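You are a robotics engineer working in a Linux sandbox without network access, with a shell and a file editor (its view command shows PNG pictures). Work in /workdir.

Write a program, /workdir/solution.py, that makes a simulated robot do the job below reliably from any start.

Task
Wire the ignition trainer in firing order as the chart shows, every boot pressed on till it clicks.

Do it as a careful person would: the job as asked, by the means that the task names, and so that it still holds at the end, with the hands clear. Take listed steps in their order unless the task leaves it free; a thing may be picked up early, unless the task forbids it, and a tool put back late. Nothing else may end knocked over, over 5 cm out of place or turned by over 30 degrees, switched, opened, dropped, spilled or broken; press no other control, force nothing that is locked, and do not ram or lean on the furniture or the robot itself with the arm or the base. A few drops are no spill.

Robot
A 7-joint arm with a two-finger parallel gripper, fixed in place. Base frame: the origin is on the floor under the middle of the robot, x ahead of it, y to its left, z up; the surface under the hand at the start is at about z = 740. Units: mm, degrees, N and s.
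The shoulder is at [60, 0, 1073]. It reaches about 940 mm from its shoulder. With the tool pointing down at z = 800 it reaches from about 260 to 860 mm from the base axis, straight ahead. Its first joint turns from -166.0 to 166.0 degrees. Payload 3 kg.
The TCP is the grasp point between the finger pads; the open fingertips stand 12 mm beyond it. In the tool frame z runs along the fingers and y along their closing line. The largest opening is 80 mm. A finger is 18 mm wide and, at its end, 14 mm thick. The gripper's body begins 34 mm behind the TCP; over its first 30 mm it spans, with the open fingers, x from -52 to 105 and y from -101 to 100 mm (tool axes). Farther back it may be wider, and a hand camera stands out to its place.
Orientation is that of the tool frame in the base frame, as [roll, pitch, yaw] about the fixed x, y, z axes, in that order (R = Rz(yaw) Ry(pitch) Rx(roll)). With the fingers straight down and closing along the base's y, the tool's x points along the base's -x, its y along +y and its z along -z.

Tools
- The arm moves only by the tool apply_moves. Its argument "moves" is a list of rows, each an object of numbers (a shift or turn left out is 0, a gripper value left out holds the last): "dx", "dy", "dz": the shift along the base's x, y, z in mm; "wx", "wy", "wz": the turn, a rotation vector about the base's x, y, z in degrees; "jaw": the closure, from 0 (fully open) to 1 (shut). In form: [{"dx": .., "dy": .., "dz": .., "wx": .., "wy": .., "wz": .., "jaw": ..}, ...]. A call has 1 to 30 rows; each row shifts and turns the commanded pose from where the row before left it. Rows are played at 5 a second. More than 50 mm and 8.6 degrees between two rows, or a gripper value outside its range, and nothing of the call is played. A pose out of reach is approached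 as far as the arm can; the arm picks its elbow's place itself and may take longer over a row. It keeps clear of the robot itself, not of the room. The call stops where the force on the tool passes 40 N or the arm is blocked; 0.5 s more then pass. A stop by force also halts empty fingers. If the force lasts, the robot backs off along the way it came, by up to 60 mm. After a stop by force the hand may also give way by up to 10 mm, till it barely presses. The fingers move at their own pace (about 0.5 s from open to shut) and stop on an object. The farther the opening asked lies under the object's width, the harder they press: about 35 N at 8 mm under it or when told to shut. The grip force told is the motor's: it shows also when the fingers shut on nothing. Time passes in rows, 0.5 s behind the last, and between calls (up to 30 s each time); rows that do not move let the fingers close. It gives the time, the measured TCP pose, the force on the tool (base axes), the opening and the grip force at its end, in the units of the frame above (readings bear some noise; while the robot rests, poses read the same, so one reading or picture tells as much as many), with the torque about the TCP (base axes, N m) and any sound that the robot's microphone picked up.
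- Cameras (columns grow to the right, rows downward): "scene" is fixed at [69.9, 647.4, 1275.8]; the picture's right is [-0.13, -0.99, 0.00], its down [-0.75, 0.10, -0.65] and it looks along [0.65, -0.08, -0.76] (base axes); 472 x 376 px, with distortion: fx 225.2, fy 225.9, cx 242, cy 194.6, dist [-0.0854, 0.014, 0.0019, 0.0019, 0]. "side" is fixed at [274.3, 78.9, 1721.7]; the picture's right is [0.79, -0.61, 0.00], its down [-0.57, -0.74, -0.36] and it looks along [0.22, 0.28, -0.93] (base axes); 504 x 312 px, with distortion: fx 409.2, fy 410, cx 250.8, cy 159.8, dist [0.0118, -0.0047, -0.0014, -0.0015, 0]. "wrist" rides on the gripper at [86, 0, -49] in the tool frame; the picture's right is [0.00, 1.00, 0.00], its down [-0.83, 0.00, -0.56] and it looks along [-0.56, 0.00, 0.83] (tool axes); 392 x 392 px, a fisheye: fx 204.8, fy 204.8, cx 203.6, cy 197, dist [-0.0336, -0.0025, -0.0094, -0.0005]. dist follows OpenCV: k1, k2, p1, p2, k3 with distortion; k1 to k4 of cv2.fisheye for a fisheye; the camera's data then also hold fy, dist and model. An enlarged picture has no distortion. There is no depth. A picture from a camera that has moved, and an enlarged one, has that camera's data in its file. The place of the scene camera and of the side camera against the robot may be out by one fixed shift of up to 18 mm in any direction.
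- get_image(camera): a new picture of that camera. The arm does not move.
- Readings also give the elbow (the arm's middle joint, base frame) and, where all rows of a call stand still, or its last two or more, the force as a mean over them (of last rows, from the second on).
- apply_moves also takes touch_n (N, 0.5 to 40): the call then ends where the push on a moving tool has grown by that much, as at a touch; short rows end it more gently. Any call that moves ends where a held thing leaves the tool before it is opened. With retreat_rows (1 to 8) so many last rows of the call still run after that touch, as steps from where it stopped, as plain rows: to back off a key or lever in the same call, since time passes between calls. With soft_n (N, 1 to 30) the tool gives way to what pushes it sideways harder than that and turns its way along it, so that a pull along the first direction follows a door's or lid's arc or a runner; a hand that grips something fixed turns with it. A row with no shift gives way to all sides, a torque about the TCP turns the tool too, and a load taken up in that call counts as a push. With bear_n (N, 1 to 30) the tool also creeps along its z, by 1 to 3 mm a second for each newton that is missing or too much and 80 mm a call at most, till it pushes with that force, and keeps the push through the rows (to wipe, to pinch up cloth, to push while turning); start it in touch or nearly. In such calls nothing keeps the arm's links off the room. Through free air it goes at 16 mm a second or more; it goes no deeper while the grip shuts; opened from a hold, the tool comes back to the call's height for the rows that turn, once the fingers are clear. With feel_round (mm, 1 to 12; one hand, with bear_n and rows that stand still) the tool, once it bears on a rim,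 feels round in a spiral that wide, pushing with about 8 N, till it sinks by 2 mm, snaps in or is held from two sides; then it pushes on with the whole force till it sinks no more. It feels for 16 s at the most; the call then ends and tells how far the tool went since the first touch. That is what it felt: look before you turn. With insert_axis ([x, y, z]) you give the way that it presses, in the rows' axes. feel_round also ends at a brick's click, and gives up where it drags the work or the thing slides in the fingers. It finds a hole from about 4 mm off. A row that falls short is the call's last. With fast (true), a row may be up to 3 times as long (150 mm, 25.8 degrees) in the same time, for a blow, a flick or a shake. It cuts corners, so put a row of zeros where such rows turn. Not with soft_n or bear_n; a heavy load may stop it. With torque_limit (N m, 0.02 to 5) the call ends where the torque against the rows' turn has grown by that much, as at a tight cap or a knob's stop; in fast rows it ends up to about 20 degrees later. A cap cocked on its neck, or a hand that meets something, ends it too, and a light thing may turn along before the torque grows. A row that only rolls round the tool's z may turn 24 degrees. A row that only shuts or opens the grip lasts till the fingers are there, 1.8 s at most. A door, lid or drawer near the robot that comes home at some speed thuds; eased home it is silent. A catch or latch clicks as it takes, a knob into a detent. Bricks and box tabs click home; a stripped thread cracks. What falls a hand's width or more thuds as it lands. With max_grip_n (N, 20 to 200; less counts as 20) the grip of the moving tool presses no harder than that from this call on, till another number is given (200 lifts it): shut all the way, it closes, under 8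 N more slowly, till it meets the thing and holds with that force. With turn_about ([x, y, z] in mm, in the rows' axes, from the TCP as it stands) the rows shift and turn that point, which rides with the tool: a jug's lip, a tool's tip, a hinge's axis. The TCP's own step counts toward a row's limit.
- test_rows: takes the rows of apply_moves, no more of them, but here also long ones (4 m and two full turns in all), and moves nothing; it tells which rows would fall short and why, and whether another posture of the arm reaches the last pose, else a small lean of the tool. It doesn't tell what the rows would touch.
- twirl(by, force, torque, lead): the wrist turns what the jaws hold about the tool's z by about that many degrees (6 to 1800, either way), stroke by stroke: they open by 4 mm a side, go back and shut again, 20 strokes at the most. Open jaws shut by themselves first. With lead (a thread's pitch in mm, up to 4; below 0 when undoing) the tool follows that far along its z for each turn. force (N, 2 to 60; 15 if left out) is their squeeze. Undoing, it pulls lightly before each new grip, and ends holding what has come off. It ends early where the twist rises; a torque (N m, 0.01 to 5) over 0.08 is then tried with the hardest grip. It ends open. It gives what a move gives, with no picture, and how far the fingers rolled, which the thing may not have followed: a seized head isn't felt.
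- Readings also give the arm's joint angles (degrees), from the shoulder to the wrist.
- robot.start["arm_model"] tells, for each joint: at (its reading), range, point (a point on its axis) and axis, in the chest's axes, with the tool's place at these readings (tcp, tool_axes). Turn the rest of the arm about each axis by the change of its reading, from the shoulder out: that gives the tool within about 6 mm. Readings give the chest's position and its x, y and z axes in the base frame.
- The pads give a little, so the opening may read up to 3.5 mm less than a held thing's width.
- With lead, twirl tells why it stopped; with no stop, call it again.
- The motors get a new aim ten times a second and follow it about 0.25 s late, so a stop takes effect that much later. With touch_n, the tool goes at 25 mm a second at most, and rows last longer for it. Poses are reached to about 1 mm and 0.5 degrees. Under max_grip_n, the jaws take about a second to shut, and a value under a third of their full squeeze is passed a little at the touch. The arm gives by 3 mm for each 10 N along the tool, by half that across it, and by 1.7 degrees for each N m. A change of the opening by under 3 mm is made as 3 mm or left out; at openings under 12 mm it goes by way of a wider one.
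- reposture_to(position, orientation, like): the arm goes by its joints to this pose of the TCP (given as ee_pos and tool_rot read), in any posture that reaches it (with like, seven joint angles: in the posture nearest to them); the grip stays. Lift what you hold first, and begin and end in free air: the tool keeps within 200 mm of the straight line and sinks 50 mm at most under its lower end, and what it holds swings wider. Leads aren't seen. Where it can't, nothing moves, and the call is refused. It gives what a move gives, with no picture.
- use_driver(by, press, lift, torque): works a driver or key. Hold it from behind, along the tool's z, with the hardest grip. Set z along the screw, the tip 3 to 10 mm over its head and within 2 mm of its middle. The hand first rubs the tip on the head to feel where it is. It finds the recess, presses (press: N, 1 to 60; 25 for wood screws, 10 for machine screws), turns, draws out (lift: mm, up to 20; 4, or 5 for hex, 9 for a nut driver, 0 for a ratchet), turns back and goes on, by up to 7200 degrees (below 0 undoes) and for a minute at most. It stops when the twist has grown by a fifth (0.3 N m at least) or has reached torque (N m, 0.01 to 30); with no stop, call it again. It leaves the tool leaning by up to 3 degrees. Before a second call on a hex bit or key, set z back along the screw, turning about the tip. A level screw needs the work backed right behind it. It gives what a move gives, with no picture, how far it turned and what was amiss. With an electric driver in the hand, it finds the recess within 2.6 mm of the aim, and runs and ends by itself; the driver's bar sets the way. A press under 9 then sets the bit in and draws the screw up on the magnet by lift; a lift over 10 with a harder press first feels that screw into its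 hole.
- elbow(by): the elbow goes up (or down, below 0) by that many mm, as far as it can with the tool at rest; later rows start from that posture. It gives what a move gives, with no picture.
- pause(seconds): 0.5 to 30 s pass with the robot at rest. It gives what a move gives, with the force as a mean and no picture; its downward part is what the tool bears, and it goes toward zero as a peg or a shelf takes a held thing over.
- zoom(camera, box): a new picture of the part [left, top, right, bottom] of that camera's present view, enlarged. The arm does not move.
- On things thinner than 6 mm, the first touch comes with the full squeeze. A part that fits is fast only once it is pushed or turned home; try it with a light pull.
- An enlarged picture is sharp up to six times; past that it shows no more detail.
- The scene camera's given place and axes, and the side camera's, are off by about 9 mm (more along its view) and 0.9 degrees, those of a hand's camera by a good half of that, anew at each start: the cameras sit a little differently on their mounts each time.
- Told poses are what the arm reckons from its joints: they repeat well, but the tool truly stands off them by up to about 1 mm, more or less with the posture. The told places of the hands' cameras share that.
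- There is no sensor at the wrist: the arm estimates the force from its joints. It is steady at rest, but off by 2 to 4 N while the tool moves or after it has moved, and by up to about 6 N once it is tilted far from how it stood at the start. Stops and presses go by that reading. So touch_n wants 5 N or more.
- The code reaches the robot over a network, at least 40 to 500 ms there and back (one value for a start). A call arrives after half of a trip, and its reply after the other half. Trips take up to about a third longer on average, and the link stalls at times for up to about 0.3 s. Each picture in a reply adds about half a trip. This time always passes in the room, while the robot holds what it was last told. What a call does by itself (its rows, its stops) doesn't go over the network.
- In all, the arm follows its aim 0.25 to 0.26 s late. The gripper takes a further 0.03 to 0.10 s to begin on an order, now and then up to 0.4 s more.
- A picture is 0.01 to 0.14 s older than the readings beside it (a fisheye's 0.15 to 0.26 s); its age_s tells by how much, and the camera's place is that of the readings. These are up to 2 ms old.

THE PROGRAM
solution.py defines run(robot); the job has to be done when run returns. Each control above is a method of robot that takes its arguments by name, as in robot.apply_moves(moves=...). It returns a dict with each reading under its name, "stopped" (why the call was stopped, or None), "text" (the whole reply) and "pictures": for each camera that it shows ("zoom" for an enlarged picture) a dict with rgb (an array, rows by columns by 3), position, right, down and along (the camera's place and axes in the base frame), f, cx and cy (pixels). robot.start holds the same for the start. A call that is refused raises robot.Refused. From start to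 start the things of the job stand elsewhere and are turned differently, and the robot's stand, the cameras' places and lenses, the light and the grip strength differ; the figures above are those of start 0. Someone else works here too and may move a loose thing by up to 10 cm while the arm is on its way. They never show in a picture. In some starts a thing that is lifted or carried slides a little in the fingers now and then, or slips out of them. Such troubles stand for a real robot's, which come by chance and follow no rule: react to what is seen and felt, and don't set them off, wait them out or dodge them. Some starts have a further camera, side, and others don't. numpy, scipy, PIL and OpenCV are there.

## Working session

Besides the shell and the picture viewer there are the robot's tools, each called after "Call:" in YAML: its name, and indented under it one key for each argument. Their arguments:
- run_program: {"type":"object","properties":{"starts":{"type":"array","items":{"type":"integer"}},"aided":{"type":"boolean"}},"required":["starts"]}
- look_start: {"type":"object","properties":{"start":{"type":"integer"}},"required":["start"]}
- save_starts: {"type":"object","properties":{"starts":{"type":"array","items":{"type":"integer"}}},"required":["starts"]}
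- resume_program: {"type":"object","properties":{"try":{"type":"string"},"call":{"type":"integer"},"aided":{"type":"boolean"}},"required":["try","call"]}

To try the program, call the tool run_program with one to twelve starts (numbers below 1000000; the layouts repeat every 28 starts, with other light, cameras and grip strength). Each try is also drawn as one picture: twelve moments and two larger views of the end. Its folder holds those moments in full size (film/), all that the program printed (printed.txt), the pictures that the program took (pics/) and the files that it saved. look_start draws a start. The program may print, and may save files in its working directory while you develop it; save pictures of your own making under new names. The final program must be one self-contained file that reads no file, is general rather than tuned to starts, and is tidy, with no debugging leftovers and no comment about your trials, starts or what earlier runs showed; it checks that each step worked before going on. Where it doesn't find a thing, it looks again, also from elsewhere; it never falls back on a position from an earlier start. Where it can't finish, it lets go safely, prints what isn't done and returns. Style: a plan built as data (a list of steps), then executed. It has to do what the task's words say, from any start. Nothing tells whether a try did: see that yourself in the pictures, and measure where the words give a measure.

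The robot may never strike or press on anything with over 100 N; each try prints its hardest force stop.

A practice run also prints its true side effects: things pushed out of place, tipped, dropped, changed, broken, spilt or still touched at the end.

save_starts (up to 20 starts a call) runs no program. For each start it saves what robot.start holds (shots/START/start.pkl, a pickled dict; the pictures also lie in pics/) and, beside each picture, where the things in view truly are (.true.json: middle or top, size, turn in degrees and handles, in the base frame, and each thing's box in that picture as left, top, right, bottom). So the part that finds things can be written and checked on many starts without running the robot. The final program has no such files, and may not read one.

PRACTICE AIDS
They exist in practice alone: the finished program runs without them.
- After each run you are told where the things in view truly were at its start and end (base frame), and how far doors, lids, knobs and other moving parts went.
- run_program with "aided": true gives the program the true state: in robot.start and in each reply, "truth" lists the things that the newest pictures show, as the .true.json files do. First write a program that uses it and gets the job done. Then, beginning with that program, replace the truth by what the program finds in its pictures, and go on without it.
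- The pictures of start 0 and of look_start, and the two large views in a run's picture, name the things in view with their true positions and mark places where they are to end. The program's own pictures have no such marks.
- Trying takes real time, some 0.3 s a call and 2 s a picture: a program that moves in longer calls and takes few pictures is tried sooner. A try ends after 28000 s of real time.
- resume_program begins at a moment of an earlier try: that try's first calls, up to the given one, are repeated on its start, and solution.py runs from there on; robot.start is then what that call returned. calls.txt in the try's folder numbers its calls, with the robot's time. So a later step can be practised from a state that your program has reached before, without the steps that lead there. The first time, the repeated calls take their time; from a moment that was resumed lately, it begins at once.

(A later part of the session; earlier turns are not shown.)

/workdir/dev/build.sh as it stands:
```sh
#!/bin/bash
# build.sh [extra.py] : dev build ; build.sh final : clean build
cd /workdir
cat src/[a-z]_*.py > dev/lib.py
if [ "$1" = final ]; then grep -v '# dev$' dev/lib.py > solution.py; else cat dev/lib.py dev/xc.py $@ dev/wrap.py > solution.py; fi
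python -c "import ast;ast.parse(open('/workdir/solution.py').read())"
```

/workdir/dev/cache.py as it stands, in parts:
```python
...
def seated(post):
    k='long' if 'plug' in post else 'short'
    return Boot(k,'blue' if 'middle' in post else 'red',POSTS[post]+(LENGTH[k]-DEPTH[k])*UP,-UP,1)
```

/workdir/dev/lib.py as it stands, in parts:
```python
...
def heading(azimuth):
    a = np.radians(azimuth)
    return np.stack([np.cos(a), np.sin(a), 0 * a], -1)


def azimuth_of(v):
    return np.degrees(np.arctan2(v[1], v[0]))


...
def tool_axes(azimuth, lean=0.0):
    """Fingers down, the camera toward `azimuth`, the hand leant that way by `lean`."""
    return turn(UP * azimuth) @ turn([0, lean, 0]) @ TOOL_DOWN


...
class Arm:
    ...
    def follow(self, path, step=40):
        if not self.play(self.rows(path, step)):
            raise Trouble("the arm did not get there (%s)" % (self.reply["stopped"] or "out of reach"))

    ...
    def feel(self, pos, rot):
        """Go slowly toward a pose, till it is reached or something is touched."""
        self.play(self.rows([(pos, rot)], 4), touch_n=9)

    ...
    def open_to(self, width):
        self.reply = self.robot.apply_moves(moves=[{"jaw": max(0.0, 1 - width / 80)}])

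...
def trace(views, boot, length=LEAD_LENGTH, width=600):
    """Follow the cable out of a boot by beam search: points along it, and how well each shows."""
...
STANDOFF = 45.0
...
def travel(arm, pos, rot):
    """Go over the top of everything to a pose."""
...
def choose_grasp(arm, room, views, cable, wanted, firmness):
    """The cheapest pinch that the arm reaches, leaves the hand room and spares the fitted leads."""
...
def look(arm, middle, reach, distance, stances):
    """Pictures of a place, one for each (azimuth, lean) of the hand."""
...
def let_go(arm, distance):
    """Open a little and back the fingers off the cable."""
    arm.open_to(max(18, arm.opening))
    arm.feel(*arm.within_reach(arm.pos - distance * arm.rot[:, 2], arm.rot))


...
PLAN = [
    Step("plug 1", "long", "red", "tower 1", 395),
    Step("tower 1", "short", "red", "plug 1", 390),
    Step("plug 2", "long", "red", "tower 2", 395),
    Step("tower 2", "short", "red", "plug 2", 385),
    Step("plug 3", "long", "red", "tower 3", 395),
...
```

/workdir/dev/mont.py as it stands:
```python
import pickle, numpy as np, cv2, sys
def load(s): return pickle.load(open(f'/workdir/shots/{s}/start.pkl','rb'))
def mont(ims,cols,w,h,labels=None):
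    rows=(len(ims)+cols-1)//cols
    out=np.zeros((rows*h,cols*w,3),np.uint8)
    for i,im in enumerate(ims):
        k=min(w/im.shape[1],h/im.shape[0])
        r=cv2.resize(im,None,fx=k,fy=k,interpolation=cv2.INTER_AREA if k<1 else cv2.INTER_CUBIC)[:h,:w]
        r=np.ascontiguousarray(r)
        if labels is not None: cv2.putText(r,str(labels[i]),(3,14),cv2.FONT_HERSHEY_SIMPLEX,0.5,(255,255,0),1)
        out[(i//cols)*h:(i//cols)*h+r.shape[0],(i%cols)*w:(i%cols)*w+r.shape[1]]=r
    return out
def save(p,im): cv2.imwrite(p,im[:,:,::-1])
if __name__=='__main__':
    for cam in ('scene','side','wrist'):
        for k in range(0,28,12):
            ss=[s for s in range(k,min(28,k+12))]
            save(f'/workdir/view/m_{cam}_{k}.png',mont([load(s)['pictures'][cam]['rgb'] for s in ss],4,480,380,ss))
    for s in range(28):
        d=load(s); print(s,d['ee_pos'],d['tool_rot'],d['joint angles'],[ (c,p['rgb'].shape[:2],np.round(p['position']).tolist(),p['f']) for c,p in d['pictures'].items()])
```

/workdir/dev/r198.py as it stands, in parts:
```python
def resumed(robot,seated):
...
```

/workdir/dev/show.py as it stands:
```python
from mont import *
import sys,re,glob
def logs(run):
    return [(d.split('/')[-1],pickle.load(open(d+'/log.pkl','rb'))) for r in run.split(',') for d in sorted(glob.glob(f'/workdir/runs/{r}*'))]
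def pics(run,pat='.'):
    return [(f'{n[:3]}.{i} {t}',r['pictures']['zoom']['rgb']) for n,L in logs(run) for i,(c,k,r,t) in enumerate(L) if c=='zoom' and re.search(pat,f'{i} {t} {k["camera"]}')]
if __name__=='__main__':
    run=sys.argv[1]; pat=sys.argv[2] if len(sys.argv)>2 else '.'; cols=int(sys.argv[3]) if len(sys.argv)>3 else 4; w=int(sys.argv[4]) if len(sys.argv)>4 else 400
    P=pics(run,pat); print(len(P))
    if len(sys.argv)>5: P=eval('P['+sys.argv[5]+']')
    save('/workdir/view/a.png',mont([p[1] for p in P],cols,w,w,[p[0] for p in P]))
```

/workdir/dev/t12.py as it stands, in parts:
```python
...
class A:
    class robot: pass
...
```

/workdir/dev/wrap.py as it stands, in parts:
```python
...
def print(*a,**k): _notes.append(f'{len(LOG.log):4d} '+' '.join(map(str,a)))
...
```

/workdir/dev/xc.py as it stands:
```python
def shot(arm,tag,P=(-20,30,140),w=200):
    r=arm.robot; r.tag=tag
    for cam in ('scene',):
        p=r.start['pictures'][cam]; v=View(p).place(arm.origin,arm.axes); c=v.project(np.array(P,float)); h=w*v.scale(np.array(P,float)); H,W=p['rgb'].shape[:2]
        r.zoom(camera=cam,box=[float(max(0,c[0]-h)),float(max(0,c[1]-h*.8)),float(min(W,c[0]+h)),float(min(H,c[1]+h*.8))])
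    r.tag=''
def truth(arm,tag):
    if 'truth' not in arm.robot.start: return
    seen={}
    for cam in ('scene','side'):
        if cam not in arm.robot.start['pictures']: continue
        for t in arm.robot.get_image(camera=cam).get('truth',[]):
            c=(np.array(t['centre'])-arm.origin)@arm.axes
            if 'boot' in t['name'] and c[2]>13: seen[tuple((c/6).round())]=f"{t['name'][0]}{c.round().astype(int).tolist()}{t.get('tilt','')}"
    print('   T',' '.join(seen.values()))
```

Call:
run_program:
  starts: [28000,28029,28059,28089,28118,28148,28179,28208,28237,28269,28298,28327]

```text
start 28000: the program ran to its end; ended at 780 s after 543 calls; force stops 0; side effects: none; picture: runs/046_start28000/film.png
truly, at the start (base frame, mm): plug lead middle [171.0, 555.0, 745.0]; long boot middle [251.0, 469.0, 749.0], turned 66.0 degrees; short boot middle [281.0, 548.0, 751.0], turned -151.0 degrees; plug lead middle [622.0, 78.0, 745.0]; long boot middle [514.0, 123.0, 749.0], turned -157.0 degrees; short boot middle [578.0, 178.0, 751.0], turned 53.0 degrees; plug lead middle [257.0, 671.0, 745.0]; long boot middle [345.0, 594.0, 749.0], turned 72.0 degrees; short boot middle [366.0, 675.0, 751.0], turned -145.0 degrees; plug lead middle [736.0, 164.0, 745.0]; long boot middle [623.0, 195.0, 749.0], turned -150.0 degrees; short boot middle [680.0, 258.0, 751.0], turned 60.0 degrees; coil lead middle [349.0, 379.0, 804.0]; short boot middle [415.0, 250.0, 751.0], turned -144.0 degrees
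truly, at the end (base frame, mm): plug lead middle [472.0, 408.0, 941.0]; long boot middle [506.0, 485.0, 839.0], turned 159.0 degrees; short boot middle [464.0, 331.0, 844.0], turned 166.0 degrees; plug lead middle [504.0, 421.0, 947.0]; long boot middle [555.0, 437.0, 841.0], turned -171.0 degrees; short boot middle [466.0, 403.0, 844.0], turned 135.0 degrees; plug lead middle [445.0, 444.0, 941.0]; long boot middle [457.0, 534.0, 839.0], turned 165.0 degrees; short boot middle [428.0, 367.0, 843.0], turned 175.0 degrees; plug lead middle [548.0, 374.0, 945.0]; long boot middle [605.0, 387.0, 839.0], turned -170.0 degrees; short boot middle [503.0, 366.0, 843.0], turned 120.0 degrees; coil lead middle [402.0, 379.0, 919.0]; short boot middle [465.0, 367.0, 854.0], turned 157.0 degrees; chart middle [703.0, 591.0, 873.0], turned -47.0 degrees
cpu ; 45 ; last ; [' 479 STEP tower 4'] ;  544 !! left []

start 28029: the program ran to its end; ended at 816 s after 545 calls; force stops 0; side effects: none; picture: runs/046_start28029/film.png
truly, at the start (base frame, mm): plug lead middle [115.0, 606.0, 745.0]; long boot middle [182.0, 510.0, 749.0], turned 59.0 degrees; short boot middle [222.0, 584.0, 751.0], turned -158.0 degrees; plug lead middle [584.0, 140.0, 745.0]; long boot middle [467.0, 150.0, 749.0], turned -139.0 degrees; short boot middle [511.0, 222.0, 751.0], turned 71.0 degrees; plug lead middle [273.0, 752.0, 745.0]; long boot middle [313.0, 642.0, 749.0], turned 43.0 degrees; short boot middle [371.0, 703.0, 751.0], turned -174.0 degrees; plug lead middle [738.0, 235.0, 745.0]; long boot middle [625.0, 265.0, 749.0], turned -149.0 degrees; short boot middle [681.0, 328.0, 751.0], turned 61.0 degrees; coil lead middle [284.0, 365.0, 802.0];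 short boot middle [351.0, 228.0, 751.0], turned 43.0 degrees
truly, at the end (base frame, mm): plug lead middle [401.0, 407.0, 940.0]; long boot middle [436.0, 485.0, 839.0], turned 156.0 degrees; short boot middle [394.0, 330.0, 843.0], turned 161.0 degrees; plug lead middle [478.0, 375.0, 946.0]; long boot middle [534.0, 387.0, 839.0], turned -167.0 degrees; short boot middle [432.0, 366.0, 844.0], turned 118.0 degrees; plug lead middle [377.0, 444.0, 941.0]; long boot middle [386.0, 534.0, 839.0], turned 165.0 degrees; short boot middle [358.0, 367.0, 843.0], turned 169.0 degrees; plug lead middle [434.0, 420.0, 945.0]; long boot middle [485.0, 437.0, 839.0], turned -167.0 degrees; short boot middle [395.0, 403.0, 842.0], turned 135.0 degrees; coil lead middle [330.0, 376.0, 914.0]; short boot middle [394.0, 367.0, 854.0], turned 157.0 degrees; chart middle [649.0, 609.0, 873.0], turned -32.0 degrees
cpu ; 49 ; last ; [' 480 STEP tower 4'] ;  546 !! left []

start 28059: the program ran to its end; ended at 967 s after 533 calls; force stops 0; side effects: none; picture: runs/046_start28059/film.png
truly, at the start (base frame, mm): plug lead middle [172.0, 575.0, 745.0]; long boot middle [233.0, 475.0, 749.0], turned 55.0 degrees; short boot middle [277.0, 546.0, 751.0], turned -162.0 degrees; plug lead middle [656.0, 112.0, 745.0]; long boot middle [545.0, 149.0, 749.0], turned -153.0 degrees; short boot middle [605.0, 209.0, 751.0], turned 57.0 degrees; plug lead middle [290.0, 704.0, 745.0]; long boot middle [350.0, 603.0, 749.0], turned 54.0 degrees; short boot middle [396.0, 674.0, 751.0], turned -163.0 degrees; plug lead middle [795.0, 183.0, 745.0]; long boot middle [698.0, 249.0, 749.0], turned -168.0 degrees; short boot middle [772.0, 290.0, 751.0],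 turned 41.0 degrees; coil lead middle [344.0, 391.0, 805.0]; short boot middle [418.0, 283.0, 751.0], turned 42.0 degrees
truly, at the end (base frame, mm): plug lead middle [454.0, 443.0, 941.0]; long boot middle [457.0, 534.0, 839.0], turned 165.0 degrees; short boot middle [429.0, 367.0, 844.0], turned 171.0 degrees; plug lead middle [532.0, 397.0, 933.0]; long boot middle [556.0, 437.0, 840.0], turned -169.0 degrees; short boot middle [466.0, 403.0, 844.0], turned 140.0 degrees; plug lead middle [505.0, 411.0, 925.0]; long boot middle [506.0, 486.0, 839.0], turned 157.0 degrees; short boot middle [464.0, 330.0, 843.0], turned 167.0 degrees; plug lead middle [547.0, 377.0, 946.0]; long boot middle [605.0, 387.0, 840.0], turned 175.0 degrees; short boot middle [502.0, 366.0, 844.0], turned 118.0 degrees; coil lead middle [401.0, 377.0, 919.0]; short boot middle [466.0, 365.0, 855.0], turned 159.0 degrees; chart middle [748.0, 618.0, 873.0], turned -27.0 degrees
cpu ; 50 ; last ; [' 470 STEP tower 4'] ;  534 !! left []

start 28089: the program ran to its end; ended at 748 s after 452 calls; force stops 0; side effects: none; picture: runs/046_start28089/film.png
truly, at the start (base frame, mm): plug lead middle [-19.0, 612.0, 745.0]; long boot middle [56.0, 522.0, 749.0], turned 63.0 degrees; short boot middle [90.0, 599.0, 751.0], turned -154.0 degrees; plug lead middle [479.0, 107.0, 745.0]; long boot middle [388.0, 180.0, 749.0], turned -173.0 degrees; short boot middle [464.0, 215.0, 751.0], turned 37.0 degrees; plug lead middle [184.0, 770.0, 745.0]; long boot middle [169.0, 653.0, 749.0], turned 16.0 degrees; short boot middle [249.0, 682.0, 751.0], turned 159.0 degrees; plug lead middle [608.0, 226.0, 745.0]; long boot middle [515.0, 297.0, 749.0], turned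 -171.0 degrees; short boot middle [590.0, 334.0, 751.0], turned 39.0 degrees; coil lead middle [167.0, 422.0, 805.0]; short boot middle [236.0, 307.0, 751.0], turned 41.0 degrees
truly, at the end (base frame, mm): plug lead middle [285.0, 475.0, 905.0]; long boot middle [280.0, 571.0, 840.0], turned 172.0 degrees; short boot middle [250.0, 402.0, 843.0], turned 174.0 degrees; plug lead middle [479.0, 107.0, 745.0]; long boot middle [388.0, 180.0, 749.0], turned -173.0 degrees; short boot middle [464.0, 215.0, 751.0], turned 37.0 degrees; plug lead middle [261.0, 489.0, 892.0]; long boot middle [329.0, 521.0, 839.0], turned 140.0 degrees; short boot middle [288.0, 481.0, 769.0], turned 124.0 degrees; plug lead middle [608.0, 226.0, 745.0]; long boot middle [515.0, 297.0, 749.0], turned -171.0 degrees; short boot middle [590.0, 334.0, 751.0], turned 39.0 degrees; coil lead middle [167.0, 422.0, 805.0]; short boot middle [236.0, 307.0, 751.0], turned 41.0 degrees; chart middle [575.0, 616.0, 873.0], turned -29.0 degrees
cpu ; 80 ; last ; [' 429 STEP tower 2'] ;  187   missed stalled ;  236 setback: the fingers did not close on one cable ;  279 setback: the fingers did not close on one cable ;  322 setback: the fingers did not close on one cable ;  365 setback: the fingers did not close on one cable ;  407 setback: the fingers did not close on one cable ;  450 setback: the fingers did not close on one cable ;  453 !! left ['tower 2', 'plug 3', 'tower 3', 'middle tower', 'plug 4', 'tower 4']

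start 28118: the program ran to its end; ended at 887 s after 539 calls; force stops 0; side effects: none; picture: runs/046_start28118/film.png
truly, at the start (base frame, mm): plug lead middle [87.0, 633.0, 745.0]; long boot middle [156.0, 538.0, 749.0], turned 60.0 degrees; short boot middle [194.0, 614.0, 751.0], turned -157.0 degrees; plug lead middle [578.0, 126.0, 745.0]; long boot middle [463.0, 105.0, 749.0], turned -124.0 degrees; short boot middle [487.0, 186.0, 751.0], turned 86.0 degrees; plug lead middle [220.0, 692.0, 745.0]; long boot middle [260.0, 582.0, 749.0], turned 43.0 degrees; short boot middle [318.0, 643.0, 751.0], turned -174.0 degrees; plug lead middle [705.0, 224.0, 745.0]; long boot middle [635.0, 318.0, 749.0], turned 173.0 degrees; short boot middle [718.0, 333.0, 751.0], turned 23.0 degrees; coil lead middle [283.0, 378.0, 803.0]; short boot middle [362.0, 258.0, 751.0], turned 48.0 degrees
truly, at the end (base frame, mm): plug lead middle [373.0, 443.0, 941.0]; long boot middle [386.0, 534.0, 839.0], turned 163.0 degrees; short boot middle [358.0, 367.0, 843.0], turned 175.0 degrees; plug lead middle [453.0, 402.0, 938.0]; long boot middle [485.0, 437.0, 839.0], turned -167.0 degrees; short boot middle [395.0, 403.0, 843.0], turned 139.0 degrees; plug lead middle [394.0, 418.0, 928.0]; long boot middle [436.0, 486.0, 840.0], turned 174.0 degrees; short boot middle [395.0, 328.0, 843.0], turned 170.0 degrees; plug lead middle [478.0, 376.0, 945.0]; long boot middle [535.0, 387.0, 839.0], turned -170.0 degrees; short boot middle [432.0, 366.0, 843.0], turned 121.0 degrees; coil lead middle [324.0, 380.0, 916.0]; short boot middle [394.0, 367.0, 856.0], turned 137.0 degrees; chart middle [597.0, 659.0, 873.0], turned -36.0 degrees
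cpu ; 43 ; last ; [' 475 STEP tower 4'] ;  540 !! left []

start 28148: the program ran to its end; ended at 843 s after 532 calls; force stops 0; side effects: none; picture: runs/046_start28148/film.png
truly, at the start (base frame, mm): plug lead middle [171.0, 512.0, 745.0]; long boot middle [223.0, 407.0, 749.0], turned 50.0 degrees; short boot middle [273.0, 474.0, 751.0], turned -167.0 degrees; plug lead middle [697.0, -27.0, 745.0]; long boot middle [582.0, -4.0, 749.0], turned -145.0 degrees; short boot middle [634.0, 62.0, 751.0], turned 64.0 degrees; plug lead middle [371.0, 622.0, 745.0]; long boot middle [402.0, 509.0, 749.0], turned 39.0 degrees; short boot middle [464.0, 565.0, 751.0], turned -178.0 degrees; plug lead middle [840.0, 96.0, 745.0]; long boot middle [723.0, 94.0, 749.0], turned -133.0 degrees; short boot middle [760.0, 170.0, 751.0], turned 77.0 degrees; coil lead middle [341.0, 229.0, 803.0]; short boot middle [401.0, 99.0, 751.0], turned 49.0 degrees
truly, at the end (base frame, mm): plug lead middle [448.0, 304.0, 942.0]; long boot middle [457.0, 393.0, 839.0], turned 163.0 degrees; short boot middle [428.0, 225.0, 844.0], turned 171.0 degrees; plug lead middle [504.0, 280.0, 945.0]; long boot middle [556.0, 295.0, 839.0], turned -167.0 degrees; short boot middle [466.0, 262.0, 842.0], turned 136.0 degrees; plug lead middle [474.0, 267.0, 941.0]; long boot middle [507.0, 344.0, 839.0], turned 157.0 degrees; short boot middle [464.0, 189.0, 843.0], turned 165.0 degrees; plug lead middle [548.0, 236.0, 946.0]; long boot middle [605.0, 245.0, 840.0], turned -174.0 degrees; short boot middle [503.0, 225.0, 844.0], turned 120.0 degrees; coil lead middle [401.0, 232.0, 912.0]; short boot middle [465.0, 225.0, 856.0], turned 149.0 degrees; chart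 middle [739.0, 467.0, 873.0], turned -46.0 degrees
cpu ; 47 ; last ; [' 469 STEP tower 4'] ;  533 !! left []

start 28179: the program ran to its end; ended at 869 s after 554 calls; force stops 0; side effects: none; picture: runs/046_start28179/film.png
truly, at the start (base frame, mm): plug lead middle [189.0, 590.0, 745.0]; long boot middle [271.0, 506.0, 749.0], turned 68.0 degrees; short boot middle [298.0, 586.0, 751.0], turned -149.0 degrees; plug lead middle [768.0, 105.0, 745.0]; long boot middle [654.0, 131.0, 749.0], turned -147.0 degrees; short boot middle [707.0, 196.0, 751.0], turned 63.0 degrees; plug lead middle [428.0, 686.0, 745.0]; long boot middle [509.0, 601.0, 749.0], turned 67.0 degrees; short boot middle [538.0, 680.0, 751.0], turned -150.0 degrees; plug lead middle [846.0, 191.0, 745.0]; long boot middle [759.0, 269.0, 749.0], turned -176.0 degrees; short boot middle [838.0, 300.0, 751.0], turned 34.0 degrees; coil lead middle [375.0, 343.0, 804.0]; short boot middle [431.0, 213.0, 751.0], turned 39.0 degrees
truly, at the end (base frame, mm): plug lead middle [477.0, 405.0, 941.0]; long boot middle [492.0, 499.0, 839.0], turned 166.0 degrees; short boot middle [463.0, 331.0, 843.0], turned 175.0 degrees; plug lead middle [539.0, 388.0, 945.0]; long boot middle [591.0, 401.0, 839.0], turned -176.0 degrees; short boot middle [501.0, 368.0, 843.0], turned 137.0 degrees; plug lead middle [504.0, 380.0, 938.0]; long boot middle [542.0, 450.0, 839.0], turned 161.0 degrees; short boot middle [500.0, 294.0, 842.0], turned 167.0 degrees; plug lead middle [583.0, 341.0, 947.0]; long boot middle [640.0, 351.0, 841.0], turned 146.0 degrees; short boot middle [538.0, 330.0, 844.0], turned 116.0 degrees; coil lead middle [434.0, 340.0, 914.0]; short boot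 middle [501.0, 331.0, 855.0], turned 154.0 degrees; chart middle [795.0, 554.0, 873.0], turned -41.0 degrees
cpu ; 49 ; last ; [' 491 STEP tower 4'] ;  464   missed stalled ;  555 !! left []

start 28208: the program ran to its end; ended at 828 s after 528 calls; force stops 0; side effects: none; picture: runs/046_start28208/film.png
truly, at the start (base frame, mm): plug lead middle [222.0, 525.0, 745.0]; long boot middle [268.0, 417.0, 749.0], turned 47.0 degrees; short boot middle [322.0, 482.0, 751.0], turned -170.0 degrees; plug lead middle [670.0, -23.0, 745.0]; long boot middle [610.0, 77.0, 749.0], turned 167.0 degrees; short boot middle [694.0, 84.0, 751.0], turned 17.0 degrees; plug lead middle [394.0, 654.0, 745.0]; long boot middle [443.0, 547.0, 749.0], turned 48.0 degrees; short boot middle [496.0, 613.0, 751.0], turned -169.0 degrees; plug lead middle [841.0, 186.0, 745.0]; long boot middle [724.0, 201.0, 749.0], turned -141.0 degrees; short boot middle [772.0, 271.0, 751.0], turned 69.0 degrees; coil lead middle [405.0, 318.0, 805.0]; short boot middle [458.0, 194.0, 751.0], turned 38.0 degrees
truly, at the end (base frame, mm): plug lead middle [519.0, 374.0, 942.0]; long boot middle [528.0, 464.0, 839.0], turned 160.0 degrees; short boot middle [499.0, 296.0, 844.0], turned 171.0 degrees; plug lead middle [620.0, 306.0, 945.0]; long boot middle [676.0, 316.0, 839.0], turned 168.0 degrees; short boot middle [573.0, 295.0, 843.0], turned 117.0 degrees; plug lead middle [544.0, 335.0, 941.0]; long boot middle [577.0, 414.0, 839.0], turned 151.0 degrees; short boot middle [535.0, 260.0, 844.0], turned 170.0 degrees; plug lead middle [575.0, 350.0, 945.0]; long boot middle [626.0, 366.0, 840.0], turned 177.0 degrees; short boot middle [536.0, 332.0,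 842.0], turned 136.0 degrees; coil lead middle [474.0, 308.0, 920.0]; short boot middle [536.0, 296.0, 854.0], turned 155.0 degrees; chart middle [844.0, 497.0, 873.0], turned -62.0 degrees
cpu ; 45 ; last ; [' 465 STEP tower 4'] ;  529 !! left []

start 28237: the program ran to its end; ended at 833 s after 537 calls; force stops 0; side effects: none; picture: runs/046_start28237/film.png
truly, at the start (base frame, mm): plug lead middle [211.0, 563.0, 745.0]; long boot middle [302.0, 490.0, 749.0], turned 75.0 degrees; short boot middle [319.0, 573.0, 751.0], turned -142.0 degrees; plug lead middle [674.0, 39.0, 745.0]; long boot middle [590.0, 120.0, 749.0], turned -178.0 degrees; short boot middle [669.0, 149.0, 751.0], turned 32.0 degrees; plug lead middle [416.0, 697.0, 745.0]; long boot middle [401.0, 580.0, 749.0], turned 16.0 degrees; short boot middle [481.0, 608.0, 751.0], turned 159.0 degrees; plug lead middle [854.0, 194.0, 745.0]; long boot middle [749.0, 246.0, 749.0], turned -160.0 degrees; short boot middle [816.0, 297.0, 751.0], turned 49.0 degrees; coil lead middle [369.0, 366.0, 806.0]; short boot middle [431.0, 260.0, 751.0], turned 39.0 degrees
truly, at the end (base frame, mm): plug lead middle [504.0, 382.0, 939.0]; long boot middle [542.0, 450.0, 840.0], turned 161.0 degrees; short boot middle [500.0, 295.0, 843.0], turned 160.0 degrees; plug lead middle [585.0, 340.0, 945.0]; long boot middle [641.0, 351.0, 839.0], turned 176.0 degrees; short boot middle [538.0, 330.0, 843.0], turned 117.0 degrees; plug lead middle [480.0, 406.0, 941.0]; long boot middle [493.0, 499.0, 839.0], turned 164.0 degrees; short boot middle [463.0, 332.0, 843.0], turned 175.0 degrees; plug lead middle [540.0, 388.0, 946.0]; long boot middle [591.0, 401.0, 840.0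], turned 179.0 degrees; short boot middle [501.0, 368.0, 843.0], turned 135.0 degrees; coil lead middle [436.0, 346.0, 922.0]; short boot middle [500.0, 331.0, 854.0], turned 167.0 degrees; chart middle [776.0, 548.0, 873.0], turned -45.0 degrees
cpu ; 48 ; last ; [' 472 STEP tower 4'] ;  538 !! left []

start 28269: the program ran to its end; ended at 835 s after 535 calls; force stops 0; side effects: none; picture: runs/046_start28269/film.png
truly, at the start (base frame, mm): plug lead middle [183.0, 568.0, 745.0]; long boot middle [223.0, 458.0, 749.0], turned 43.0 degrees; short boot middle [281.0, 519.0, 751.0], turned -174.0 degrees; plug lead middle [744.0, 138.0, 745.0]; long boot middle [630.0, 113.0, 749.0], turned -122.0 degrees; short boot middle [651.0, 195.0, 751.0], turned 88.0 degrees; plug lead middle [423.0, 741.0, 745.0]; long boot middle [452.0, 627.0, 749.0], turned 38.0 degrees; short boot middle [516.0, 683.0, 751.0], turned -179.0 degrees; plug lead middle [831.0, 215.0, 745.0]; long boot middle [718.0, 246.0, 749.0], turned -149.0 degrees; short boot middle [775.0, 308.0, 751.0], turned 60.0 degrees; coil lead middle [372.0, 361.0, 806.0]; short boot middle [441.0, 256.0, 751.0], turned 42.0 degrees
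truly, at the end (base frame, mm): plug lead middle [481.0, 410.0, 942.0]; long boot middle [492.0, 499.0, 839.0], turned 163.0 degrees; short boot middle [463.0, 332.0, 844.0], turned 167.0 degrees; plug lead middle [581.0, 342.0, 946.0]; long boot middle [640.0, 352.0, 841.0], turned 179.0 degrees; short boot middle [538.0, 331.0, 844.0], turned 115.0 degrees; plug lead middle [508.0, 372.0, 941.0]; long boot middle [542.0, 450.0, 840.0], turned 162.0 degrees; short boot middle [500.0, 295.0, 843.0], turned 168.0 degrees; plug lead middle [540.0, 386.0, 946.0]; long boot middle [591.0, 402.0, 840.0], turned -170.0 degrees; short boot middle [501.0, 368.0, 843.0], turned 134.0 degrees; coil lead middle [439.0, 346.0, 926.0]; short boot middle [501.0, 331.0, 855.0], turned 109.0 degrees; chart middle [777.0, 552.0, 873.0], turned -31.0 degrees
cpu ; 45 ; last ; [' 473 STEP tower 4'] ;  536 !! left []

start 28298: the program ran to its end; ended at 809 s after 552 calls; force stops 0; side effects: none; picture: runs/046_start28298/film.png
truly, at the start (base frame, mm): plug lead middle [148.0, 464.0, 745.0]; long boot middle [244.0, 397.0, 749.0], turned 78.0 degrees; short boot middle [256.0, 480.0, 751.0], turned -139.0 degrees; plug lead middle [675.0, 46.0, 745.0]; long boot middle [587.0, 123.0, 749.0], turned -175.0 degrees; short boot middle [665.0, 155.0, 751.0], turned 34.0 degrees; plug lead middle [308.0, 614.0, 745.0]; long boot middle [334.0, 499.0, 749.0], turned 36.0 degrees; short boot middle [399.0, 552.0, 751.0], turned 179.0 degrees; plug lead middle [809.0, 203.0, 745.0]; long boot middle [694.0, 228.0, 749.0], turned -146.0 degrees; short boot middle [747.0, 294.0, 751.0], turned 64.0 degrees; coil lead middle [353.0, 292.0, 802.0]; short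 boot middle [422.0, 159.0, 751.0], turned 52.0 degrees
truly, at the end (base frame, mm): plug lead middle [447.0, 372.0, 941.0]; long boot middle [457.0, 463.0, 839.0], turned 172.0 degrees; short boot middle [428.0, 296.0, 843.0], turned -178.0 degrees; plug lead middle [547.0, 306.0, 945.0]; long boot middle [605.0, 316.0, 840.0], turned -167.0 degrees; short boot middle [502.0, 295.0, 844.0], turned 136.0 degrees; plug lead middle [472.0, 336.0, 941.0]; long boot middle [507.0, 414.0, 839.0], turned 158.0 degrees; short boot middle [465.0, 259.0, 843.0], turned 165.0 degrees; plug lead middle [504.0, 350.0, 945.0]; long boot middle [555.0, 366.0, 839.0], turned -168.0 degrees; short boot middle [466.0, 332.0, 844.0], turned 137.0 degrees; coil lead middle [401.0, 302.0, 912.0]; short boot middle [465.0, 295.0, 856.0], turned 153.0 degrees; chart middle [757.0, 492.0, 873.0], turned -43.0 degrees
cpu ; 53 ; last ; [' 489 STEP tower 4'] ;  410   missed missed ;  553 !! left []

start 28327: the program ran to its end; ended at 1005 s after 554 calls; force stops 0; side effects: none; picture: runs/046_start28327/film.png
truly, at the start (base frame, mm): plug lead middle [288.0, 533.0, 745.0]; long boot middle [286.0, 416.0, 749.0], turned 22.0 degrees; short boot middle [362.0, 452.0, 751.0], turned 165.0 degrees; plug lead middle [748.0, 36.0, 745.0]; long boot middle [633.0, 58.0, 749.0], turned -145.0 degrees; short boot middle [685.0, 124.0, 751.0], turned 65.0 degrees; plug lead middle [373.0, 622.0, 745.0]; long boot middle [458.0, 541.0, 749.0], turned 70.0 degrees; short boot middle [482.0, 622.0, 751.0], turned -147.0 degrees; plug lead middle [852.0, 94.0, 745.0]; long boot middle [741.0, 131.0, 749.0], turned -152.0 degrees; short boot middle [800.0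, 190.0, 751.0], turned 57.0 degrees; coil lead middle [380.0, 280.0, 805.0]; short boot middle [455.0, 169.0, 751.0], turned 46.0 degrees
truly, at the end (base frame, mm): plug lead middle [503.0, 311.0, 939.0]; long boot middle [542.0, 379.0, 841.0], turned 162.0 degrees; short boot middle [500.0, 224.0, 843.0], turned 166.0 degrees; plug lead middle [537.0, 320.0, 945.0]; long boot middle [591.0, 331.0, 839.0], turned -168.0 degrees; short boot middle [501.0, 298.0, 843.0], turned 132.0 degrees; plug lead middle [479.0, 335.0, 942.0]; long boot middle [493.0, 428.0, 840.0], turned 161.0 degrees; short boot middle [463.0, 261.0, 844.0], turned 173.0 degrees; plug lead middle [583.0, 272.0, 945.0]; long boot middle [641.0, 281.0, 839.0], turned 176.0 degrees; short boot middle [538.0, 260.0, 843.0], turned 118.0 degrees; coil lead middle [435.0, 272.0, 917.0]; short boot middle [501.0, 260.0, 854.0], turned 159.0 degrees; chart middle [808.0, 455.0, 873.0], turned -57.0 degrees
cpu ; 53 ; last ; [' 490 STEP tower 4'] ;  408   missed missed ;  555 !! left []
```

```bash
cd /workdir && sed -n '/STEP plug 2/,$p' runs/046_start28089/notes.txt | grep -v inspect | cut -c1-150 | head -80; python dev/show.py 046_start28089 '^(1[4-9].|2[0-3].) (missed|held|hung|slid|pressed|done|arch|pinched)' 6 280
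```

```text
 138 STEP plug 2
 140   reposture [ 66.  10.  37. 107.  -7.  66.  90.] [101.   8.  -0. 107.  -0.  66.  86.]
 152   seen long [-263.   94.    8.] [ 0.86 -0.51  0.03] 0.67
 152   seen short [-226.  169.    9.] [ 0.87 -0.5   0.04] 0.65
 152   showing 0.83
 152   cable [[-290.0, 110.0, 7.0], [-304.0, 118.0, 6.0], [-318.0, 126.0, 4.0], [-331.0, 135.0, 4.0], [-345.0, 143.0, 4.0]]
 152   grasp [-308.  120.   16.] side [0. 0. 1.] y [ 0.09 -1.    0.  ] 20.0 52 40 (20, 33, 16, -12, 106) 86
 157   close [-262.2   93.6    9. ] [ 0.86 -0.52 -0.01] [0.22, 0.54]
 159   pinched 5.9 [-0.1  0.8  0.5] [2.2 1.1 1. ]
 160   azimuth 395
 160   sway 9
 169   held [12.   0.  19.2] [ 0.88 -0.02  0.47] 0.7 [-53.1 117.5 243.7] 12
 169   azimuth 395
 172   held [12.4 -0.1 19.2] [ 0.87 -0.03  0.49] 0.69 [-56.5 115.2 114.7] 15
 175   held [12.5  0.  18.6] [ 0.87 -0.03  0.5 ] 0.68 [-55.5 114.4 103.7] 16
 177     10.5 [-3.6 -3.9 -2.3] 5.9 
 178     12.5 [-3.6 -3.7  1.2] 5.9 
 179     14.2 [-3.7 -3.9  4.5] 5.9 
 180     17.4 [-3.6 -3.9  4.3] 5.9 
 181     18.7 [-3.5 -4.   7.7] 5.9 
 182     20.1 [-3.2 -3.5 11.6] 5.9 
 183     21.3 [-3.2 -3.2 15. ] 5.9 
 184     25.3 [-2.6 -3.3 14.1] 5.9 
 185     26.9 [-1.6 -3.1 15.4] 5.9 
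 186     29.7 [ 0.1 -2.8 16.8] 5.9 
 187   missed stalled
 190   held [ 5.5 -0.6 22.3] [0.94 0.21 0.26] 0.5 [-55.  113.7  72.8] 4
 198   held [13.1  0.7  7.9] [0.94 0.21 0.28] 0.47 [-54.2 114.6  73.1] 4
 199     10.1 [-3.3 -4.4 -2.5] 5.9 
 200     13.5 [-3.  -4.5 -1. ] 5.9 
 201     15.5 [-2.7 -4.5  1.3] 5.9 
 202     17.5 [-3.  -4.5  3.9] 5.9 
 203     20.4 [-2.9 -4.6  3.9] 5.9 
 204     22.1 [-3.2 -4.4  6.9] 5.9 
 205     23.4 [-3.1 -3.9 11.3] 5.9 
 206     24.2 [-3.  -4.4 16.1] 5.9 
 207     28.5 [-2.7 -4.9 14.9] 5.9 snap
 215 STEP tower 2
 231   arch [-64.  44.  48.] 258 0.88 off 6.0 0.69
 231   grasp [-70.   9. 128.] side [0.75 0.46 0.49] y [ 0.63 -0.73 -0.27] 88.0 45 24 (14, -10, 1, -15, 131) 158
 236   pinched 0.0 [-0.9 -0.2 -0.6] [0.7 0.5 3.8]
 236 setback: the fingers did not close on one cable
 241   reposture [ 44.  -6.  28. 123.  -2.  63.  99.] [ 74.  -5.  -0. 123.  -5.  63. 101.]
 254   reposture [ 87. -19. -35. 135.  -7.  59. -58.] [ 49. -16.   0. 135.   5.  59. -68.]
 258 STEP tower 2
 274   arch [-65.  44.  48.] 255 0.91 off 4.0 0.63
 274   grasp [-77.   8. 127.] side [0.74 0.46 0.49] y [ 0.62 -0.74 -0.25] 88.0 45 24 (12, -10, -1, -14, 133) 162
 279   pinched 0.0 [6.6 3.7 5.8] [ 1.5 -1.   4.5]
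 279 setback: the fingers did not close on one cable
 284   reposture [ 25.  -8.  47. 123.   1.  63.  97.] [ 74.  -5.  -0. 123.  -6.  63. 101.]
 297   reposture [ 86. -20. -34. 136.  -8.  58. -58.] [ 50. -16.   0. 136.   5.  58. -68.]
 301 STEP tower 2
 317   arch [-65.  45.  45.] 255 0.89 off 4.0 0.79
 317   grasp [-81.   1. 137.] side [0.75 0.47 0.47] y [ 0.57 -0.81 -0.1 ] 104.0 45 29 (15, -8, 4, -3, 232) 155
 322   pinched 0.0 [0.9 0.1 1.5] [ 0.7 -1.2  2.9]
 322 setback: the fingers did not close on one cable
 327   reposture [ 38.  -6.  35. 123.  -2.  63.  99.] [ 74.  -5.  -0. 123.  -6.  63. 102.]
 340   reposture [ 86. -19. -34. 135.  -7.  59. -58.] [ 50. -16.   0. 135.   5.  59. -68.]
 344 STEP tower 2
 360   arch [-65.  46.  44.] 252 0.9 off 6.0 0.65
 360   grasp [-82.   2. 137.] side [0.74 0.45 0.5 ] y [ 0.55 -0.83 -0.07] 104.0 45 29 (16, -8, 7, -1, 221) 153
 365   pinched 0.0 [-0.2 -0.5  1.6] [ 0.8 -1.6  2. ]
 365 setback: the fingers did not close on one cable
 369   reposture [ 36.  -6.  36. 123.  -2.  63.  99.] [ 74.  -5.  -0. 123.  -6.  63. 102.]
 382   reposture [ 86. -20. -34. 135.  -8.  59. -58.] [ 49. -16.   0. 135.   5.  59. -68.]
 386 STEP tower 2
 402   arch [-64.  46.  45.] 251 0.92 off 3.0 0.53
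 402   grasp [-80.   9. 123.] side [0.74 0.45 0.5 ] y [ 0.62 -0.75 -0.24] 88.0 45 24 (9, -9, 0, -16, 179) 155
 407   pinched 0.0 [0.1 0.3 1.4] [ 2.9 -0.9  3.8]
 407 setback: the fingers did not close on one cable
 412   reposture [ 26.  -7.  46. 123.   0.  63.  97.] [ 74.  -5.  -0. 123.  -6.  63. 101.]
 425   reposture [ 87. -19. -35. 135.  -7.  59. -58.] [ 50. -16.   0. 135.   5.  59. -68.]
 429 STEP tower 2
 445   arch [-64.  46.  44.] 250 0.89 off 5.0 0.78
 445   grasp [-83.   5. 129.] side [0.73 0.45 0.52] y [ 0.61 -0.76 -0.21] 96.0 45 24 (17, -8, 4, -15, 230) 157
 450   pinched 0.0 [ 0.4 -1.   0.8] [2.7 0.  2.8]
 450 setback: the fingers did not close on one cable
 453 Not done: no boot is seated on tower 2, plug 3, tower 3, middle tower, plug 4, tower 4
 453 !! left ['tower 2', 'plug 3', 'tower 3', 'middle tower', 'plug 4', 'tower 4']
15
```

View /workdir/view/a.png

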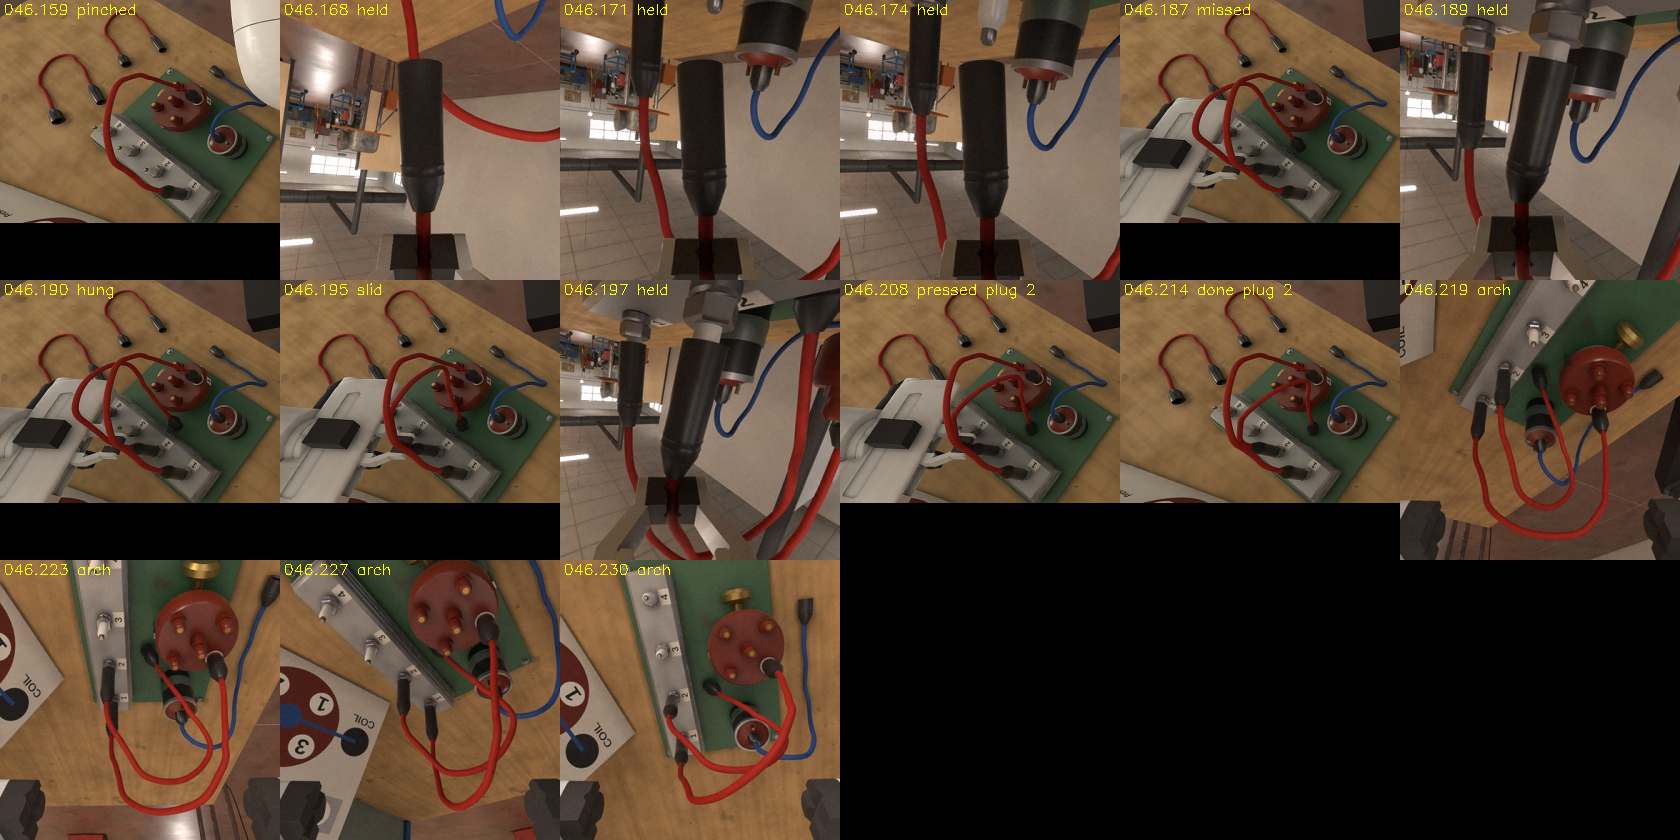

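```bash
cd /workdir && python dev/res.py 046_start28089 > dev/r89.py; cat > dev/x10.py <<'EOF'
def arch(arm,room,step):
    anchor=room.seated[step.partner]; arm.robot.tag='arch'
    views = look(arm, anchor.tail + [20, -45, 10], 145, 290, np.array([(395, 12), (360, 12), (325, 12), (350, -15)]))
    arm.robot.tag=''
    cable, showing = trace(views, anchor)
    print('arch',round(azimuth_of(cable[50]-cable[0])%360),cable[::10].round().tolist(),cable[-1].round())
    try: choose_grasp(arm, room, views, cable[::-1], heading(0), 0.25)
    except Trouble as e: print(e)
    return cable
def run(robot):
    arm,room=resumed(robot,3); step=PLAN[3]
    cable=arch(arm,room,step)
    for k in range(2):
        P=cable[5]; a0=345
        rot=tool_axes(a0,45)
        arm.open_to(26)
        travel(arm,P+STANDOFF*heading(a0),rot)
        arm.feel(P,rot); arm.open_to(0); print(arm.opening,arm.force); shot(arm,'pinched')
        arm.follow([(P,tool_axes(a0+55,45))]); print(arm.opening,arm.force); shot(arm,'turned')
        let_go(arm,50); shot(arm,'free')
        cable=arch(arm,room,step)
EOF
dev/build.sh dev/r89.py dev/x10.py; sed -n 212,217p runs/046_start28089/calls.txt | cut -c1-100
```

```text
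212 323.8 s apply_moves
213 325.7 s apply_moves
214 325.8 s zoom
215 327.2 s apply_moves
216 329.6 s apply_moves
217 330.7 s apply_moves
```

Call:
resume_program:
  try: "046_start28089"
  call: 214

```text
start 28089: the program ran to its end; ended at 438 s after 74 calls; force stops 0; side effects: none; picture: runs/047_start28089/film.png
truly, at the start (base frame, mm): plug lead middle [-19.0, 612.0, 745.0]; long boot middle [56.0, 522.0, 749.0], turned 63.0 degrees; short boot middle [90.0, 599.0, 751.0], turned -154.0 degrees; plug lead middle [479.0, 107.0, 745.0]; long boot middle [388.0, 180.0, 749.0], turned -173.0 degrees; short boot middle [464.0, 215.0, 751.0], turned 37.0 degrees; plug lead middle [184.0, 770.0, 745.0]; long boot middle [169.0, 653.0, 749.0], turned 16.0 degrees; short boot middle [249.0, 682.0, 751.0], turned 159.0 degrees; plug lead middle [608.0, 226.0, 745.0]; long boot middle [515.0, 297.0, 749.0], turned -171.0 degrees; short boot middle [590.0, 334.0, 751.0], turned 39.0 degrees; coil lead middle [167.0, 422.0, 805.0]; short boot middle [236.0, 307.0, 751.0], turned 41.0 degrees
truly, at the end (base frame, mm): plug lead middle [271.0, 478.0, 942.0]; long boot middle [280.0, 569.0, 840.0], turned 172.0 degrees; short boot middle [252.0, 402.0, 843.0], turned -179.0 degrees; plug lead middle [479.0, 107.0, 745.0]; long boot middle [388.0, 180.0, 749.0], turned -173.0 degrees; short boot middle [464.0, 215.0, 751.0], turned 37.0 degrees; plug lead middle [269.0, 479.0, 896.0]; long boot middle [329.0, 520.0, 839.0], turned 140.0 degrees; short boot middle [284.0, 478.0, 769.0], turned 131.0 degrees; plug lead middle [608.0, 226.0, 745.0]; long boot middle [515.0, 297.0, 749.0], turned -171.0 degrees; short boot middle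 [590.0, 334.0, 751.0], turned 39.0 degrees; coil lead middle [167.0, 422.0, 805.0]; short boot middle [236.0, 307.0, 751.0], turned 41.0 degrees; chart middle [575.0, 616.0, 873.0], turned -29.0 degrees
cpu ; 26 ; last ; []
```

```bash
cd /workdir && cat runs/047_start28089/notes.txt | cut -c1-330; python dev/show.py 047_start28089 '(arch|pinched|turned|free)' 7 240
```

```text
  21 arch 258 [[-55.0, 114.0, 128.0], [-58.0, 103.0, 166.0], [-67.0, 82.0, 198.0], [-80.0, 52.0, 219.0], [-85.0, 14.0, 211.0], [-82.0, -11.0, 181.0], [-73.0, -1.0, 145.0], [-67.0, 17.0, 110.0], [-63.0, 34.0, 74.0]] [-63.  45.  48.]
  21   grasp [-69.  10. 129.] side [0.76 0.51 0.41] y [ 0.63 -0.73 -0.26] 88.0 45 24 (13, -8, 3, -15, 129) 151
  26 5.9 [-0.09869852 -0.62230105 -1.69      ]
  28 5.9 [-1.20245191  0.77724475 -1.3       ]
  48 arch 259 [[-55.0, 114.0, 128.0], [-60.0, 101.0, 165.0], [-67.0, 81.0, 198.0], [-78.0, 51.0, 220.0], [-86.0, 14.0, 210.0], [-79.0, -12.0, 181.0], [-71.0, -1.0, 145.0], [-66.0, 15.0, 109.0], [-63.0, 32.0, 73.0]] [-61.  43.  47.]
  48   grasp [-68.   9. 128.] side [0.76 0.55 0.34] y [ 0.64 -0.73 -0.24] 88.0 45 24 (13, -10, 4, -14, 138) 155
  53 5.9 [-0.67331767  3.28772616 -2.36      ]
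  55 5.9 [-0.63824864  3.8887837  -0.6       ]
  75 arch 260 [[-55.0, 114.0, 128.0], [-57.0, 102.0, 165.0], [-66.0, 80.0, 198.0], [-78.0, 51.0, 219.0], [-79.0, 13.0, 211.0], [-77.0, -12.0, 181.0], [-72.0, -3.0, 144.0], [-66.0, 14.0, 109.0], [-63.0, 32.0, 73.0]] [-60.  43.  48.]
  75   grasp [-67.   7. 128.] side [0.76 0.54 0.36] y [ 0.64 -0.73 -0.25] 88.0 45 24 (13, -10, 2, -14, 131) 155
18
```

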